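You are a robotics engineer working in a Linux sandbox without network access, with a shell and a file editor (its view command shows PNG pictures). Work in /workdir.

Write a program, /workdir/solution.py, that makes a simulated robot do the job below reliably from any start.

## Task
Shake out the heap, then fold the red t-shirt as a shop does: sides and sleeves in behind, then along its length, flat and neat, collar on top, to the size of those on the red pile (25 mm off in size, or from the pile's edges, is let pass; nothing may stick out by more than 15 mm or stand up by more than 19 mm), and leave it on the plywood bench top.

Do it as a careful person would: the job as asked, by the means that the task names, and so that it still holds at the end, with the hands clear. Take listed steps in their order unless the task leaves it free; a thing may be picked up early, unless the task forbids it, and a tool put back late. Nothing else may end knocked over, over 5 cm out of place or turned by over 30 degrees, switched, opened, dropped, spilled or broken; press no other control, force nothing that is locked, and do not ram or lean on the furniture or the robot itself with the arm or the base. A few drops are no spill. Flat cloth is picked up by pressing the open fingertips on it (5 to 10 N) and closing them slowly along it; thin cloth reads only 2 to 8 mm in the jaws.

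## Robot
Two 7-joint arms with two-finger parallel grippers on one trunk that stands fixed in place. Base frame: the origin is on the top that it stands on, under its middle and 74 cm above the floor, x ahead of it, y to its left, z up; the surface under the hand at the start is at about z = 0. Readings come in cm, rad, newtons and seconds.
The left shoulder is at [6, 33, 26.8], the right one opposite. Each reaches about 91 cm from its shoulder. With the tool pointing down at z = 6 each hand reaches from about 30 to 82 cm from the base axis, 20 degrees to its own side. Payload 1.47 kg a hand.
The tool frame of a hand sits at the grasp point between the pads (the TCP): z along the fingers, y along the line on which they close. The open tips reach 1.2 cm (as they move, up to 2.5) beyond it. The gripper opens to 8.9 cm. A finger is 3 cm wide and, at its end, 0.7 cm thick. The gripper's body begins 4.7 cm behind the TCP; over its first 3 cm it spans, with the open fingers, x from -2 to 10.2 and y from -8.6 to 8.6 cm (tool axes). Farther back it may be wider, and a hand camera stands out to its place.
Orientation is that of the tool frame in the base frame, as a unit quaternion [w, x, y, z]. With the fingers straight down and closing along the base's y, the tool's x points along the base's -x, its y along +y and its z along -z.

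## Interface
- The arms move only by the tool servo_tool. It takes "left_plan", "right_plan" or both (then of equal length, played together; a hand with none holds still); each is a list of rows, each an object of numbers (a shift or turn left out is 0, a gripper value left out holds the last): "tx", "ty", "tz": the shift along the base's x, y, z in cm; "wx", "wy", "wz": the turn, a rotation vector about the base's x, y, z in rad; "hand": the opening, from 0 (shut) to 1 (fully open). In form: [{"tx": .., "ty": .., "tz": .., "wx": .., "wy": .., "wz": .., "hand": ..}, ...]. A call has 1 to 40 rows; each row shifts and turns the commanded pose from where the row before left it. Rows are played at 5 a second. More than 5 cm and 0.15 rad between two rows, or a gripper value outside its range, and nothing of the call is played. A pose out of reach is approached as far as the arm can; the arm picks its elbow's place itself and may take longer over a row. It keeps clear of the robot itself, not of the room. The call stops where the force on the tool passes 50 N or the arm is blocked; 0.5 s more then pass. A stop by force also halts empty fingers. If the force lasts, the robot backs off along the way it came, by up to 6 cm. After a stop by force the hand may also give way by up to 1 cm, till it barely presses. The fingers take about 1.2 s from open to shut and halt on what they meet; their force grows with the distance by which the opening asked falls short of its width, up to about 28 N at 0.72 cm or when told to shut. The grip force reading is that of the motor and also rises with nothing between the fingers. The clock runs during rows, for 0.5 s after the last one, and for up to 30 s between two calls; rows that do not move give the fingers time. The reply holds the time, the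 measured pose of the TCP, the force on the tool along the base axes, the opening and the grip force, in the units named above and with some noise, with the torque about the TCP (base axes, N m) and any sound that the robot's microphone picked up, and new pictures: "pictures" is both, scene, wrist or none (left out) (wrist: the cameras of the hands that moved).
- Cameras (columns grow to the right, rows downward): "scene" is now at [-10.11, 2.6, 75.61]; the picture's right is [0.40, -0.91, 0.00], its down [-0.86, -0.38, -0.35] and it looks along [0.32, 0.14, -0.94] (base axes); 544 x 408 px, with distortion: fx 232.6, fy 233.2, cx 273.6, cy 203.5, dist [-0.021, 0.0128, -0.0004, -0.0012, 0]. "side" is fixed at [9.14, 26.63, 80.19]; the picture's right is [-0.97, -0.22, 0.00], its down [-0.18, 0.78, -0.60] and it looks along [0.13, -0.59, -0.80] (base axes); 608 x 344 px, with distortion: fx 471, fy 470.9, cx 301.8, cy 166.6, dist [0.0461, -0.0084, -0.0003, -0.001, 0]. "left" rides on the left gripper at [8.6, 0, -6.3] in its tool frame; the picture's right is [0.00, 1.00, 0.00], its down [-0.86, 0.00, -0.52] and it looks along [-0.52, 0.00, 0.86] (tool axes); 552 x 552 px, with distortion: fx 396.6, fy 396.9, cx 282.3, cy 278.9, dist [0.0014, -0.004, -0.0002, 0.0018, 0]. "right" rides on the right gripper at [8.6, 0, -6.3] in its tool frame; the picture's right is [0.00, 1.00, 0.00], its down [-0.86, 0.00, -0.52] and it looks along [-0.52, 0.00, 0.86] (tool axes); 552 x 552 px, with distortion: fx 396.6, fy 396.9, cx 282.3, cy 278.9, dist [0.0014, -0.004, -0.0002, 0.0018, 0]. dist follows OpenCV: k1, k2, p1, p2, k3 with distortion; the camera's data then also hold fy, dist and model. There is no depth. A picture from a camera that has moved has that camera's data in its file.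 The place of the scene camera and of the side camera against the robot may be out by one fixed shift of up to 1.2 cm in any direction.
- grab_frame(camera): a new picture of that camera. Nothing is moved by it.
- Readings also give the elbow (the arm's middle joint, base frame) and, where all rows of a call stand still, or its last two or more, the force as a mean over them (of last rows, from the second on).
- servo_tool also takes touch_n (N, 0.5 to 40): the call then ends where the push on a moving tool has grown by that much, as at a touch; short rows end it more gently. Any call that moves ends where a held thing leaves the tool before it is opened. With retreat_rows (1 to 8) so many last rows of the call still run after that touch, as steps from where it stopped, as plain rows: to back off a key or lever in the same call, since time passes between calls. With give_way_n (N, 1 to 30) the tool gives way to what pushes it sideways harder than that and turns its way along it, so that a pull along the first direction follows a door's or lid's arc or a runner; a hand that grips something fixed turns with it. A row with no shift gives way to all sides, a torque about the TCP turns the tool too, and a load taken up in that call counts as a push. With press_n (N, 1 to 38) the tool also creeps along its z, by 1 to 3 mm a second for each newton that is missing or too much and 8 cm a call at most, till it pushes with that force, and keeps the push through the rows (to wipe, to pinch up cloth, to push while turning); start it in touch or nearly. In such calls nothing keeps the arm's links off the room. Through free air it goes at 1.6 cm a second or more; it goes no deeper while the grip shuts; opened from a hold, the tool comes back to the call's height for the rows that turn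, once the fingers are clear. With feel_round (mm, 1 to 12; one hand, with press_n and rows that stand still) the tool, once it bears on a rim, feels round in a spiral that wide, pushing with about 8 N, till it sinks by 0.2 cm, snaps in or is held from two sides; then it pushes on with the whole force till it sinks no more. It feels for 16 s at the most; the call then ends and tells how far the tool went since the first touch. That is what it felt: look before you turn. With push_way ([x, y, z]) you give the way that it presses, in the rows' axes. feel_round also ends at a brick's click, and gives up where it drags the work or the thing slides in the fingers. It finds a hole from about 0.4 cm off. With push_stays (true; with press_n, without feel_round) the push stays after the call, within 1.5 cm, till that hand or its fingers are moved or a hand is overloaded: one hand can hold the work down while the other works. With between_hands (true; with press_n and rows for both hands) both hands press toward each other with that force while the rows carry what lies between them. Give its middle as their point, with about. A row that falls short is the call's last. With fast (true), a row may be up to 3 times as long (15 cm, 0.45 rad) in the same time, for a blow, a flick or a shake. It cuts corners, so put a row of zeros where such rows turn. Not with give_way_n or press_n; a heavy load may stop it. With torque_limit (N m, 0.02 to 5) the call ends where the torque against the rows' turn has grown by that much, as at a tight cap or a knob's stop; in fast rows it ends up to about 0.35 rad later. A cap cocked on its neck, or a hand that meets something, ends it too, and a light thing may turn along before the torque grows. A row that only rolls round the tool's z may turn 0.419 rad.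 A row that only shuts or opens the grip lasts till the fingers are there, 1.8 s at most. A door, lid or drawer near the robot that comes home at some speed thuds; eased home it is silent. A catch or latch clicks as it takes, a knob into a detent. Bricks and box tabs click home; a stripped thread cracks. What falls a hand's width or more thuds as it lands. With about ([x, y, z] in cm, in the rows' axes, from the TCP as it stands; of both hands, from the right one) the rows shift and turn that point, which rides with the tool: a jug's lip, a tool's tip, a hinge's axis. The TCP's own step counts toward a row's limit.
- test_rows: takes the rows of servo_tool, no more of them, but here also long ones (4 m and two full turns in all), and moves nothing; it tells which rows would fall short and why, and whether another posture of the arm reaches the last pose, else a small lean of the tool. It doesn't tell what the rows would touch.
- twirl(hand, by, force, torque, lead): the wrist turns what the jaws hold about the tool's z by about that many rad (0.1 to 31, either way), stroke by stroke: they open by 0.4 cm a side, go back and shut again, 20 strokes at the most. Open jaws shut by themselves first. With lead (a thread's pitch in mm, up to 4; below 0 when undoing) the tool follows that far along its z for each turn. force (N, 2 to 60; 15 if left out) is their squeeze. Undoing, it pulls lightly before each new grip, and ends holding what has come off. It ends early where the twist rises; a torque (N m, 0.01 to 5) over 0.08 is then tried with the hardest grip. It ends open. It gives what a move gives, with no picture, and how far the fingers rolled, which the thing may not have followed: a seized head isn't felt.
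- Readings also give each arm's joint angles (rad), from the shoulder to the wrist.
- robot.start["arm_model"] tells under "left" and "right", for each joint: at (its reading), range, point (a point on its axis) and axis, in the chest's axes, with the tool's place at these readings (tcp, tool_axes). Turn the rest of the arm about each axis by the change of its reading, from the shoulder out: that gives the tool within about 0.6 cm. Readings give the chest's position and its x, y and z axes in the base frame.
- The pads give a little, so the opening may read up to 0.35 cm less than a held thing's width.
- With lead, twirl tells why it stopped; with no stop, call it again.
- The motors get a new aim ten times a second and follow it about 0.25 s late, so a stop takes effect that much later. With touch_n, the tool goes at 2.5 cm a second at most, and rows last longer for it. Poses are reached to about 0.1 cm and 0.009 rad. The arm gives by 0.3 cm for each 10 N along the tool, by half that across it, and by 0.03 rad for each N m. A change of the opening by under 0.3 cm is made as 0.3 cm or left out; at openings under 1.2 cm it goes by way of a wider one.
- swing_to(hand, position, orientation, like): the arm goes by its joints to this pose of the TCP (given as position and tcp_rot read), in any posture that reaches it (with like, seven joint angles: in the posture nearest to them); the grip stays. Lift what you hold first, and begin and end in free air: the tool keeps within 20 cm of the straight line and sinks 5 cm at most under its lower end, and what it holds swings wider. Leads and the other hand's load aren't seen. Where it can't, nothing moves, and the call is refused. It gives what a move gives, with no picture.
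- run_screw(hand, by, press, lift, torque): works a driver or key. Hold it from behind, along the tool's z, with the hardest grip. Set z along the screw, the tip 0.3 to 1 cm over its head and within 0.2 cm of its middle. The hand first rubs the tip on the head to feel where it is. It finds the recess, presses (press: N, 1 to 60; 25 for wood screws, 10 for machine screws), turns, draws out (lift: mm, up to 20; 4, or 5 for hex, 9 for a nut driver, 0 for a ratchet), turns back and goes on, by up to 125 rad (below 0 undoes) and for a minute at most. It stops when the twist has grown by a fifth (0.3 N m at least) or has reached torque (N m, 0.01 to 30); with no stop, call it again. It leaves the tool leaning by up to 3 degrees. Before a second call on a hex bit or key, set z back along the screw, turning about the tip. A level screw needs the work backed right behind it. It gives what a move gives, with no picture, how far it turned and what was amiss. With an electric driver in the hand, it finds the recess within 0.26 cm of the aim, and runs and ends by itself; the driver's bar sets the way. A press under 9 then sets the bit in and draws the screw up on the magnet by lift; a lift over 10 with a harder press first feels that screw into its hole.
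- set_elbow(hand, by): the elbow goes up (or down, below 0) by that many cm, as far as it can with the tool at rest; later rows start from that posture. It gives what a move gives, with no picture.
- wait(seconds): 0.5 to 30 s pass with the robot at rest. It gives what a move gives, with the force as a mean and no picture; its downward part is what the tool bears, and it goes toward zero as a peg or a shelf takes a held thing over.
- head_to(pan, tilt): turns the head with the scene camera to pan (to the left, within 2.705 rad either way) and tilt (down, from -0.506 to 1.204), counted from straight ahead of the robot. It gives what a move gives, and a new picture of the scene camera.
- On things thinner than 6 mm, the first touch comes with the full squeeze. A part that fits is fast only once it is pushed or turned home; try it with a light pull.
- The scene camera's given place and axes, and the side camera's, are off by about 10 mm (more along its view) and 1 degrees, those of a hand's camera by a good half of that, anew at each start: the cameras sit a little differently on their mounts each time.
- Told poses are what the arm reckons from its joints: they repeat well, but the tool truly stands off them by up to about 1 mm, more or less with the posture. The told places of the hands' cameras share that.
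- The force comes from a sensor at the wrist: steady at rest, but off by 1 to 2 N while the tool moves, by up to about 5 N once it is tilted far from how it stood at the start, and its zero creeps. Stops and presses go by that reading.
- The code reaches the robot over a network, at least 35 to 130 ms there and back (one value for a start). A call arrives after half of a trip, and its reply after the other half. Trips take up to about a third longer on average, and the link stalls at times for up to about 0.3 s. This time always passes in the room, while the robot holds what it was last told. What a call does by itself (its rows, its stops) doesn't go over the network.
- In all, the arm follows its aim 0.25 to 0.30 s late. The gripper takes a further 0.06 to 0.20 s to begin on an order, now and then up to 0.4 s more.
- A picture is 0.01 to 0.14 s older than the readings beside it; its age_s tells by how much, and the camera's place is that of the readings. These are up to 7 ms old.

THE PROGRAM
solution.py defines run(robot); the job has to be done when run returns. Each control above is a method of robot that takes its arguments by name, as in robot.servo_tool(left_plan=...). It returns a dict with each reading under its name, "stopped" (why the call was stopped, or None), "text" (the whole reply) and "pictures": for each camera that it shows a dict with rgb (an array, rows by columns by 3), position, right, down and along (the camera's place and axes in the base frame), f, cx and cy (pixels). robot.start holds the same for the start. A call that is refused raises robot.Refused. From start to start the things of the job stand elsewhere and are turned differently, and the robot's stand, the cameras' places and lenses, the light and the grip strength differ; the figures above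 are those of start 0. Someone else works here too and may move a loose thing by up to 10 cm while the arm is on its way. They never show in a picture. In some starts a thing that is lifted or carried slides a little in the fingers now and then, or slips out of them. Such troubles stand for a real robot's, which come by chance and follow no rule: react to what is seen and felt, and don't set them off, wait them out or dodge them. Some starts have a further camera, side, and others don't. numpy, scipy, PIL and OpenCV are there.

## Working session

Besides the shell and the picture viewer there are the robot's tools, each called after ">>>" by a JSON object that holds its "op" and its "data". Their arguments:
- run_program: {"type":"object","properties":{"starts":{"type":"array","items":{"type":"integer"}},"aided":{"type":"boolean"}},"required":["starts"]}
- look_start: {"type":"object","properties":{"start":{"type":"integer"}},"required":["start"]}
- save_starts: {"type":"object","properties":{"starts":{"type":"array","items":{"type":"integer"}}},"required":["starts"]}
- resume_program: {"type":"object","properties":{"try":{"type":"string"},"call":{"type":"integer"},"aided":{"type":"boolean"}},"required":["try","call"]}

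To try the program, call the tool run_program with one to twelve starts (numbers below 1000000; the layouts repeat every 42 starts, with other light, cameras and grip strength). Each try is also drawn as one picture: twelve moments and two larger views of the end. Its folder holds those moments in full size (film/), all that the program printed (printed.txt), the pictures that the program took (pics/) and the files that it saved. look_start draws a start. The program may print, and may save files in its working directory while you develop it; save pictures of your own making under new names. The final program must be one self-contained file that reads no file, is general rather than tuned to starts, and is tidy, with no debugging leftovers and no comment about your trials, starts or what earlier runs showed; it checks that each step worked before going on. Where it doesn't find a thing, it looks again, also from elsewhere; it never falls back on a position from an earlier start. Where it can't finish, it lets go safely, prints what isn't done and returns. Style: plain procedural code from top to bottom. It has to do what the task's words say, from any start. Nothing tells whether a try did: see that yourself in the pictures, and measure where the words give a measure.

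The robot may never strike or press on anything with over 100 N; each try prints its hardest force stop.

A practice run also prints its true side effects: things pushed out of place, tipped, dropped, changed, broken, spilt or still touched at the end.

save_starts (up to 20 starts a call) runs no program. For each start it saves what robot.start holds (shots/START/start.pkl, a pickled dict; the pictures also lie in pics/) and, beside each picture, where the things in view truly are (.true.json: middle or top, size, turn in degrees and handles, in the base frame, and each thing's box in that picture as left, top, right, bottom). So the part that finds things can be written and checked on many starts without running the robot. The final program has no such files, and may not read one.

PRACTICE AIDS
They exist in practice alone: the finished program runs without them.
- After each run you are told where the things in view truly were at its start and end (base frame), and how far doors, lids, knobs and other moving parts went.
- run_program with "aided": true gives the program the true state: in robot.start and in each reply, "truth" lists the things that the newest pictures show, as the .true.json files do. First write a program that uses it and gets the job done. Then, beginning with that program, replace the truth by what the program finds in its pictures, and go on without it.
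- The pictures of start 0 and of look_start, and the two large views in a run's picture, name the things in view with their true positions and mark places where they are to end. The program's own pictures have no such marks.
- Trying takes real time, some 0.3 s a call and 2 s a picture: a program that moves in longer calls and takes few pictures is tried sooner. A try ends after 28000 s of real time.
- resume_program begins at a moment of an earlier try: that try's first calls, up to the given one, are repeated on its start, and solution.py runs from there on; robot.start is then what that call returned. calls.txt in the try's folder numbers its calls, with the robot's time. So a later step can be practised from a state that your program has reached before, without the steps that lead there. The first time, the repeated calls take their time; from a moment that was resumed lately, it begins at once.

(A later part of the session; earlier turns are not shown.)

View /workdir/dev/t.png

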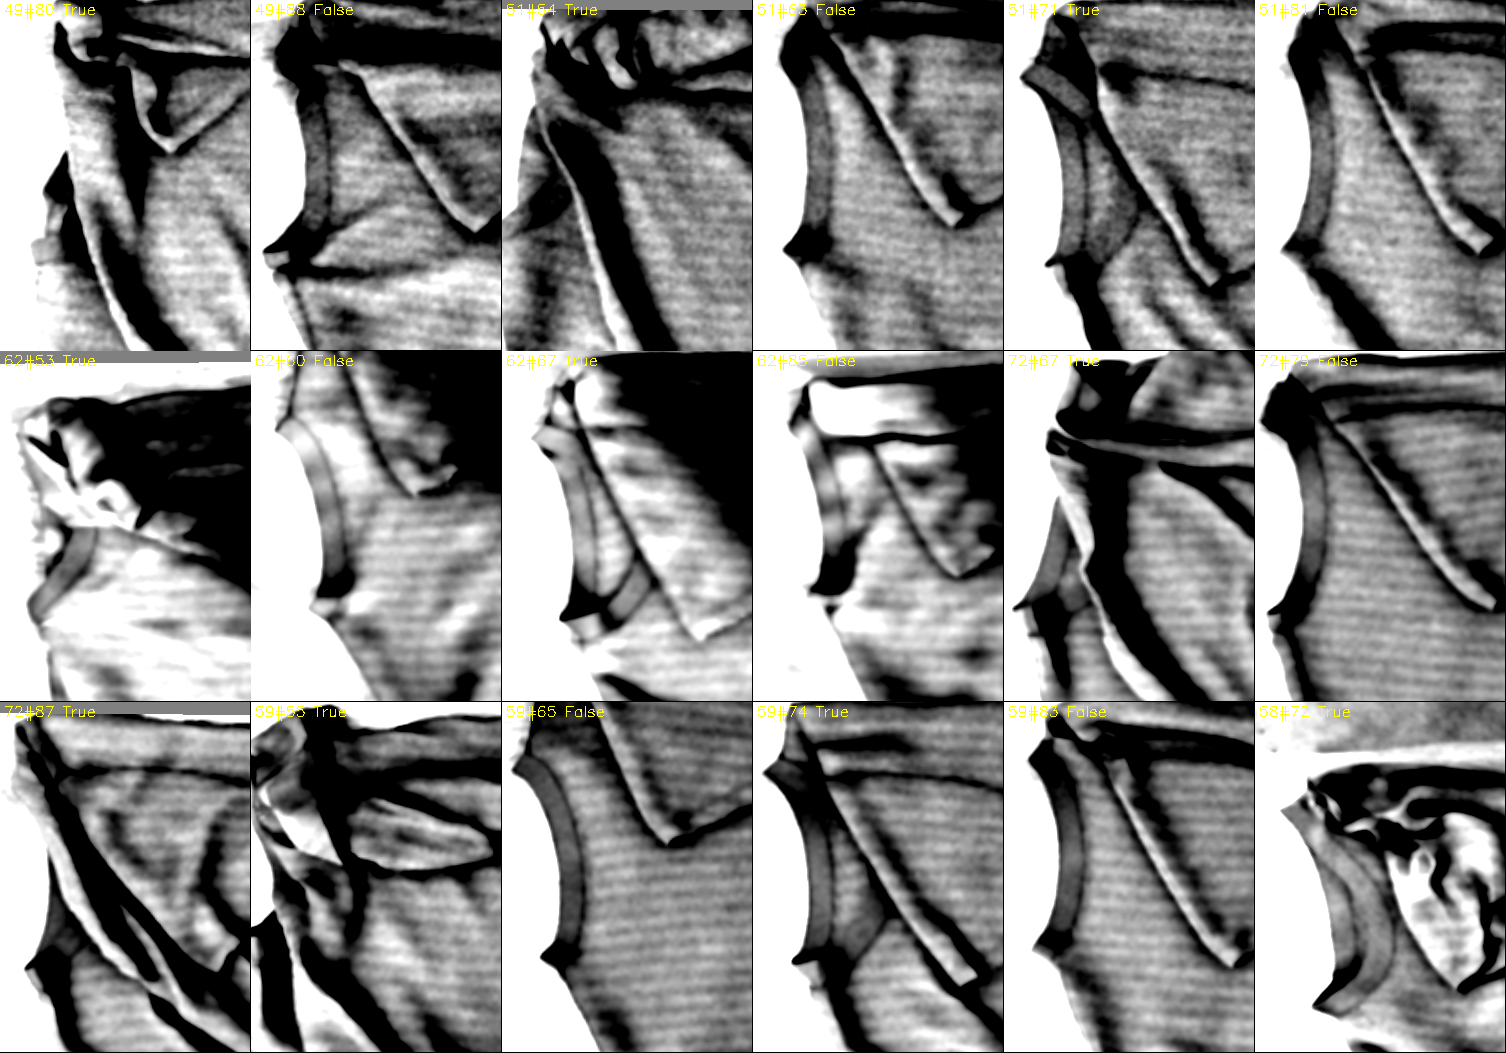

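```bash
cd /workdir; wc -l dev/p/*; cat dev/p/0_head.py dev/p/4_shirt.py
```

```text
   53 dev/p/0_head.py
  297 dev/p/1_arms.py
  123 dev/p/2_eyes.py
  202 dev/p/3_survey.py
  243 dev/p/4_shirt.py
  369 dev/p/5_cloth.py
   72 dev/p/6_main.py
 1359 total
"""Shake out the red t-shirt and fold it to the size of the shirts on the red pile.

Lengths are in cm, places in the base frame.
"""
from itertools import combinations, product

import cv2
import numpy as np
from scipy.spatial.transform import Rotation

HANDS = ("left", "right")
SIDE = {"left": 1, "right": -1}
OTHER = {"left": "right", "right": "left"}
UP = np.array([0.0, 0.0, 1.0])
FULL_OPENING = 8.88
LENGTH = 68.7    # of the t-shirt
NEAREST = 22.0   # how close to the trunk the hands can hold it up
NEAR = 26.0      # how close to the trunk they can pinch it
TAPER = 2.0      # how much narrower the hem's half is folded, so that it stays hidden
PATIENCE = 900   # seconds after which the work is not begun anew

NOW = {}    # the robot's latest readings
ROOM = {}   # what is known of the bench and the things on it


class Mishap(Exception):
    """A step did not work; the text says how."""


def unit(v):
    return v / (np.linalg.norm(v, axis=-1, keepdims=True) + 1e-9)


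def dot(a, b):
    return (a * b).sum(-1)


def over(v):
    return np.maximum(v, 0.0)


def angle(a, b):
    return np.degrees(np.arccos(np.clip(dot(unit(np.asarray(a, float)), unit(np.asarray(b, float))), -1, 1)))


def between(value, limits, margin):
    """The value nearest to the given one that keeps a margin from both limits, or else their middle."""
    return float(np.clip(value, min(limits[0] + margin, np.mean(limits)), max(limits[1] - margin, np.mean(limits))))


def at_height(p, z):
    return np.array([p[0], p[1], z], float)



# ---------------------------------------------------------------- reading the lying shirt
# Places on the bench are complex numbers here, x + iy; so are places on the shirt: up from the hem + i * across.

CUT = np.array([0, 24.2j, 40 + 24.3j, 38.2 + 28.8j, 50 + 37j, 62 + 21.4j, 67.2 + 10j, 68.7 + 8.2j, 67.1 + 5.5j, 66.4])   # half the outline
NECK_RIB = np.array([[65.6 + 9j, 63.6 + 8.1j, 61.7 + 6.5j, 60.2 + 4.5j], [65.6 + 6.6j, 64.2 + 5.9j, 62.9 + 4.7j, 62 + 3.2j]])   # on the front only
SLEEVE_SEAM = np.array([[60.5 + 21j, 56 + 20.5j, 50 + 20.8j, 44.5 + 22.3j]])


def flat(p):
    return np.asarray(p)[..., 0] + 1j * np.asarray(p)[..., 1]


def solid(z, height=0.0):
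    return np.stack(np.broadcast_arrays(np.real(z), np.imag(z), height), -1).astype(float)


def traced(corners):
    """Points 1 cm apart round a clockwise outline, and the outward direction at each."""
    corners = np.r_[corners, corners[0]]
    along = np.r_[0, np.cumsum(abs(np.diff(corners)))]
    points = np.interp(np.arange(0.5, along[-1]), along, corners)
    ahead = np.roll(points, -1) - np.roll(points, 1)
    return points, 1j * ahead / (abs(ahead) + 1e-9)


OUTLINE, OUTWARD = traced(np.r_[CUT, CUT[-2:0:-1].conj()])
TELLING = np.where(OUTLINE.real > 60, 1.0, np.where(abs(OUTLINE.imag) > 24.2, 0.7, 0.4))   # how much a part tells of the shirt's place


def shirt_in(pictures):
    """The places on the bench that the shirt covers, and its rim as far as that is in view; None if it is not seen."""
    points = grid(np.arange(5.0, ROOM["far"] + 8, 0.25), np.arange(*ROOM["ends"], 0.25), 0.4)
    low, high = ROOM["boxes"]["pile"]
    reds = np.where(((points > low - 1.0) & (points < high + 1.0)).all(-1), np.nan, merged(pictures, red, points))
    parts = blobs(cleaned(reds > 0.45, 3), 1000)
    if not parts:
        return None
    mask, places = parts[0].astype(np.uint8), flat(points)
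    columns, rows = max(cv2.findContours(mask, cv2.RETR_EXTERNAL, cv2.CHAIN_APPROX_NONE)[0], key=len)[::-1, 0].T
    rim, outward = traced(cv2.blur(np.c_[places[rows, columns].real, places[rows, columns].imag], (1, 3)) @ [1, 1j])
    cells = (rim - places[0, 0]) / 0.25
    cells = np.round(cells.real).astype(int), np.round(cells.imag).astype(int)
    seen = cv2.dilate(np.isnan(reds).astype(np.uint8), np.ones((7, 7), np.uint8))[cells] == 0
    disc = cv2.getStructuringElement(cv2.MORPH_ELLIPSE, (41, 41)).astype(np.float32)
    fill = cv2.filter2D(mask.astype(np.float32), -1, disc / disc.sum(), borderType=cv2.BORDER_CONSTANT)[cells]
    if seen.sum() < 20:
        return None
    return {"places": places[parts[0]], "area": mask.sum() / 16, "rim": rim[seen], "outward": outward[seen], "fill": fill[seen],
            "seen": seen.mean(), "pictures": pictures}


def settle(shirt, weights, origin, turn):
    """Shift and turn the weighted parts of the outline onto the rim. Gives the new origin and turn, and how well each point fits."""
    points, outward = OUTLINE[weights > 0], OUTWARD[weights > 0]
    fits = np.zeros(len(OUTLINE))
    for reach in (3.0, 3.0, 2.0, 2.0, 1.5, 1.5):
        placed = origin + turn * points
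        gaps = abs(placed[:, None] - shirt["rim"]) + 6 * over(abs(turn * outward[:, None] - shirt["outward"]) - 0.45)
        nearest = gaps.argmin(1)
        fits[weights > 0] = 1 / (1 + (gaps.min(1) / reach) ** 4)
        normal, pivot, trust = shirt["outward"][nearest].conj(), placed.mean(), (weights * fits)[weights > 0]
        effects = np.c_[normal.real, -normal.imag, (0.05j * (placed - pivot) * normal).real]
        step = np.linalg.solve(effects.T * trust @ effects + 0.3 * np.eye(3), effects.T * trust @ ((shirt["rim"][nearest] - placed) * normal).real)
        origin, turn = pivot + step[0] + 1j * step[1] + (origin - pivot) * np.exp(0.05j * step[2]), turn * np.exp(0.05j * step[2])
    return origin, turn, fits


def placings(shirt):
    """The likeliest ways in which the whole outline may lie along parts of the rim, as origin and turn."""
    pivot = 50.0
    needed = shirt["outward"][:, None] / OUTWARD
    rim, point = np.indices(needed.shape).reshape(2, -1)
    steps = np.round(np.degrees(np.angle(needed.ravel())) / 4).astype(int)
    corner, votes = shirt["rim"].mean() - 60 - 60j, np.zeros(90 * 120 * 120)
    for slant in range(-4, 5):
        step = (steps + slant) % 90
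        place = shirt["rim"][rim] - np.exp(1j * np.radians(4 * np.arange(90)))[step] * (OUTLINE[point] - pivot) - corner
        cell = (step * 120 + np.clip(place.real, 0, 119).astype(int)) * 120 + np.clip(place.imag, 0, 119).astype(int)
        votes += np.bincount(cell, TELLING[point], len(votes))
    votes = np.array([cv2.GaussianBlur(layer, (0, 0), 1.0)[3:-3, 3:-3] for layer in votes.reshape(90, 120, 120).astype(np.float32)])
    found = []
    for _ in range(6):
        step, row, column = np.unravel_index(votes.argmax(), votes.shape)
        turn = np.exp(1j * np.radians(4 * step))
        found.append((corner + row + 3.5 + 1j * (column + 3.5) - pivot * turn, turn))
        votes[np.arange(step - 4, step + 5) % 90, max(row - 9, 0):row + 10, max(column - 9, 0):column + 10] = 0
    return found


def beside_seams(picture, origin, turn, seams, reach, step, gap):
    """How light the cloth is left of seams, on them and right of them, for each shift of the seams up to reach."""
    lines = np.array([np.interp(np.linspace(0, 3, 24), range(4), seam) for seam in seams])
    aside = gap * 1j * np.exp(1j * np.angle(np.gradient(lines, axis=1))).ravel()
    shifts = flat(grid(*[np.arange(-reach, reach + 0.01, step)] * 2, 0)).reshape(-1, 1)
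    return [100 * sample(picture, log_colours(picture)[..., 0], solid(origin + turn * (lines.ravel() + shifts + k * aside), 0.4)) for k in (-1, 0, 1)]


def seam_depth(pictures, origin, turn, side):
    """How much darker the cloth is along one sleeve's seam than close beside it, in percent."""
    depths = [0.0]
    for picture in pictures:
        left, on, right = beside_seams(picture, origin, turn, SLEEVE_SEAM.real + 1j * side * SLEEVE_SEAM.imag, 0.9, 0.15, 0.5)
        depths.append(np.median(np.nan_to_num(np.minimum(left, right) - on, nan=-1.0), axis=1).max())
    return max(depths)


def neck_rib(pictures, origin, turn, side):
    """How much darker the cloth is along both edges of the front's neck rib, on one side, than beside them, in percent."""
    seams, depths = NECK_RIB.real + 1j * side * NECK_RIB.imag, [0.0]
    for picture, twist in product(pictures, np.exp(1j * np.radians([-14, -7, 0, 7, 14]))):
        left, on, right = beside_seams(picture, origin, turn, seams.mean() + (seams - seams.mean()) * twist, 1.6, 0.13, 0.4)
        dips = np.clip(np.nan_to_num((left + right) / 2 - on, nan=-1.0), -4.0, 4.0)
        depths.append(dips.reshape(len(dips), 2, -1).mean(-1).min(1).max())
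    return max(depths)


def read_shoulders(shirt):
    """The tips of both shoulders, if they and the collar lie open."""
    finds = []
    for start in placings(shirt):
        origin, turn, whole = settle(shirt, TELLING, *start)
        origin, turn, fits = settle(shirt, 1.0 * (OUTLINE.real > 55), origin, turn)
        worse = min(fits[(side * OUTLINE.imag > 0) & (OUTLINE.real > 61)].mean() for side in (1, -1))
        seam = max(seam_depth(shirt["pictures"], origin, turn, side) for side in (1, -1))
        finds.append(((whole @ TELLING + 3 * min(seam, 6.0) + 30 * worse) * (worse > 0.6), origin + turn * (62.3 + np.array([20.5j, -20.5j]))))
        DEV.setdefault('finds', []).append((finds[-1][0], (origin, turn), worse, seam))  # DEV
    log('  cuts', [(round(f[0]), round(float(f[2]), 2), round(float(f[3]), 1)) for f in sorted(DEV['finds'][-6:], key=lambda f: -f[0])[:3]])  # DEV
    score, shoulders = max(finds, key=lambda find: find[0])
    return shoulders if score > 90 else None


def read_hem(shirt):
    """The two sharp corners whose straight edge is most like the hem, if there are any."""
    rim, fill = shirt["rim"], shirt["fill"]
    finds = []
    for a, b in combinations(rim[(fill < 0.39) & (fill <= np.where(abs(rim[:, None] - rim) < 8.0, fill, 1.0).min(1))], 2):
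        crooked = abs(np.linspace(a, b, 20)[:, None] - rim).min(1).max()
        if 34.0 < abs(a - b) < 52.0 and crooked < 4.0 and min(a.real, b.real) < ROOM["lay_end"] - 14.0:
            finds.append((abs(abs(a - b) - 45.0) + 4 * crooked, (a, b)))
    return min(finds, key=lambda find: find[0], default=(0, None))[1]


def read_spread(shirt, held):
    """Where the near side's fold begins and ends on the shirt that lies across the bench, and whether it lies ready, front up.

    held is how far to the left its far shoulder was let go.
    """
    side, line = SIDE[ROOM["collar"]], ROOM["size"][1] / 2 + 0.7
    top = (OUTLINE.real > 62.5) & (side * OUTLINE.imag > -9)
    weights = top + 0.15 * ((OUTLINE.real > 55) & (side * OUTLINE.imag > 19))
    highest = shirt["rim"][(side * shirt["rim"].imag).argmax()]
    starts = [(highest + shift - turn * 67.5, turn)
              for turn in 1j * side * np.exp(1j * np.radians([-20, -10, 0, 10, 20])) for shift in np.arange(-12.0, 13.0, 4.0)]
    origin, turn, fits = max((settle(shirt, weights, *start) for start in starts),
                             key=lambda find: find[2] @ weights - 0.8 * min(over(abs((find[0] + 62.0 * find[1]).imag - held) - 4.0), 8.0))
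    corner = corner_of(shirt, -0.8 - 1j * side)[0]
    ring = shirt["rim"][abs(abs(shirt["rim"] - corner) - (24.2 - line + TAPER / 2)) < 1.0]
    edge, inward = edge_at(shirt, max(ring, key=lambda place: place.real - side * place.imag, default=corner))
    shoulder, hem = origin + turn * (62.8 + 1j * side * line), edge + 2.0 * inward
    rib = neck_rib(shirt["pictures"], origin, turn, side)
    log('  spread', np.round(origin, 1), np.degrees(np.angle(turn)).round(1), 'fits', fits[top].mean().round(2), 'off', round((origin + 62 * turn).imag - held, 1), 'area', round(shirt['area']), 'hem', np.round([corner, hem, (hem - origin) / turn], 1), 'length', round(abs(shoulder - hem), 1), 'rib', round(float(rib), 1), true_front_up())  # DEV
    if fits[top].mean() < 0.7 or shirt["area"] < 1950:
        raise Mishap("the shirt does not lie spread out")
    return {"shoulder": shoulder, "hem": hem, "ready": rib > 1.8 and abs(shoulder - hem) > 57.5}


def corner_of(shirt, way):
    """The corner of the lying shirt that is farthest along way, the sharper the better, and the direction from it inward."""
    tip = shirt["rim"][((shirt["rim"] / way).real * abs(way) - 14 * shirt["fill"]).argmax()]
    return edge_at(shirt, tip)


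def edge_at(shirt, place):
    """The point of the shirt's rim that is nearest to a place, and the direction from it inward."""
    tip = shirt["rim"][abs(shirt["rim"] - place).argmin()]
    inward = shirt["places"][abs(shirt["places"] - tip) < 6.0].mean() - tip
    return tip, inward / abs(inward)


def creases(pictures, points):
    """How much the shading changes from place to place on a grid of points, in percent; the worst few are left out."""
    changes = []
    for picture in pictures:
        shade = 100 * sample(picture, log_colours(picture)[..., 0], points)
        seen = np.isfinite(shade)
        fine, broad = (cv2.GaussianBlur(np.nan_to_num(shade), (0, 0), blur) / (cv2.GaussianBlur(np.float32(seen), (0, 0), blur) + 1e-6) for blur in (1.5, 7))
        changes.append(seen * abs(fine - broad))
    return np.percentile(np.max(changes, axis=0), 98)


def measure(shirt):
    """The rectangle of the folded shirt: its middle, the direction of its collar and its size; and how neat it is."""
    along = 1j * SIDE[ROOM["collar"]]
    for _ in range(2):
        rim, outward = shirt["rim"] / along, shirt["outward"] / along
        flanks = [rim[side * outward.imag > 0.9] for side in (1, -1)]
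        if min(map(len, flanks)) < 15:
            raise Mishap("the shirt has no straight sides")
        slopes = np.array([np.polyfit(flank.real, flank.imag, 1)[0] for flank in flanks])
        along *= np.exp(1j * slopes.mean())
    rim, outward = shirt["rim"] / along, shirt["outward"] / along
    reaches = [(rim / way).real[(outward / way).real > 0.7] for way in (1, -1, 1j, -1j)]
    if min(map(len, reaches)) < 10:
        raise Mishap("the shirt has no square ends")
    edges = top, bottom, left, right = [np.percentile(reach, share) for reach, share in zip(reaches, (90, 50, 50, 50))]
    beyond = max((rim / way).real.max() - edge for way, edge in zip((1, -1, 1j, -1j), edges))
    middle, collar = along * (top - bottom + 1j * (left - right)) / 2, 1.0 * (OUTLINE.real > 65.5)
    origin, turn, fits = settle(shirt, collar, middle + along * ((top + bottom) / 2 - 68.2), along)
    face = along * flat(grid(np.arange(2.0 - bottom, top - 12.0, 0.25), np.arange(2.0 - right, left - 2.0, 0.25), 0))
    found = {"middle": middle, "along": along, "length": top + bottom, "width": left + right, "beyond": beyond,
             "collar": fits @ collar / collar.sum(), "rib": min(neck_rib(shirt["pictures"], origin, turn, side) for side in (1, -1)),
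             "creases": creases(shirt["pictures"], solid(face, 1.0))}
    log('  measured', {k: np.round(v, 2 if k in ('collar', 'along') else 1).item() for k, v in found.items()}, 'taper', round(float(np.diff(slopes)[0] * -68), 1), 'neck', np.round((origin + turn * 66.4 - middle) / along, 1), 'spreads', [np.round(np.percentile(r, [0, 10, 90, 100]) - np.median(r), 1).tolist() for r in reaches])  # DEV
    return found


def relief(pictures, folded):
    """Places on the folded shirt and its height there: that at which pictures taken a little apart agree on the knit."""
    half = folded["length"] / 2, folded["width"] / 2
    own = flat(grid(*[np.arange(-size - 7.0, size + 7.0, 0.1) for size in half], 0))
    places, heights, agreement = folded["middle"] + folded["along"] * own, np.arange(-1.0, 7.0, 0.15), []
    shades = [np.log(picture["rgb"].astype(np.float32) @ np.float32([0.7, 0.2, 0.1]) + 4) for picture in pictures]
    knits = [np.clip(cv2.GaussianBlur(shade, (0, 0), 0.7) - cv2.GaussianBlur(shade, (0, 0), 3.5), -0.03, 0.03) for shade in shades]
    for height in heights:
        layers = np.nan_to_num([sample(picture, knit, solid(places, height)) for picture, knit in zip(pictures, knits)])
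        shared, each = (cv2.GaussianBlur(power, (0, 0), 8.0)[::5, ::5] for power in (layers.sum(0) ** 2, (layers ** 2).sum(0)))
        agreement.append(shared / (each + 1e-9))
    found = cv2.medianBlur(heights[np.argmax(agreement, 0)].astype(np.float32), 5)
    outside = np.maximum(abs(own.real) - half[0], abs(own.imag) - half[1])[::5, ::5]
    DEV['relief'] = found - np.median(found[outside > 3.0]), outside, np.max(agreement, 0)  # DEV
    return places[::5, ::5][outside < -1.8], found[outside < -1.8] - np.median(found[outside > 3.0])


def faults(folded, length, width, loose):
    """What is amiss with the folded shirt. loose is what may be off in size, and stick out, in cm."""
    checks = {"its length is off": abs(folded["length"] - length) > loose[0],
              "its width is off": abs(folded["width"] - width) > loose[0],
              "something sticks out": folded["beyond"] > loose[1],
              "its collar does not lie flat on top": folded["collar"] < 0.8 or folded["rib"] < 1.5,
              "it is creased": folded["creases"] > 15.0}
    return ", ".join(fault for fault, found in checks.items() if found)
```

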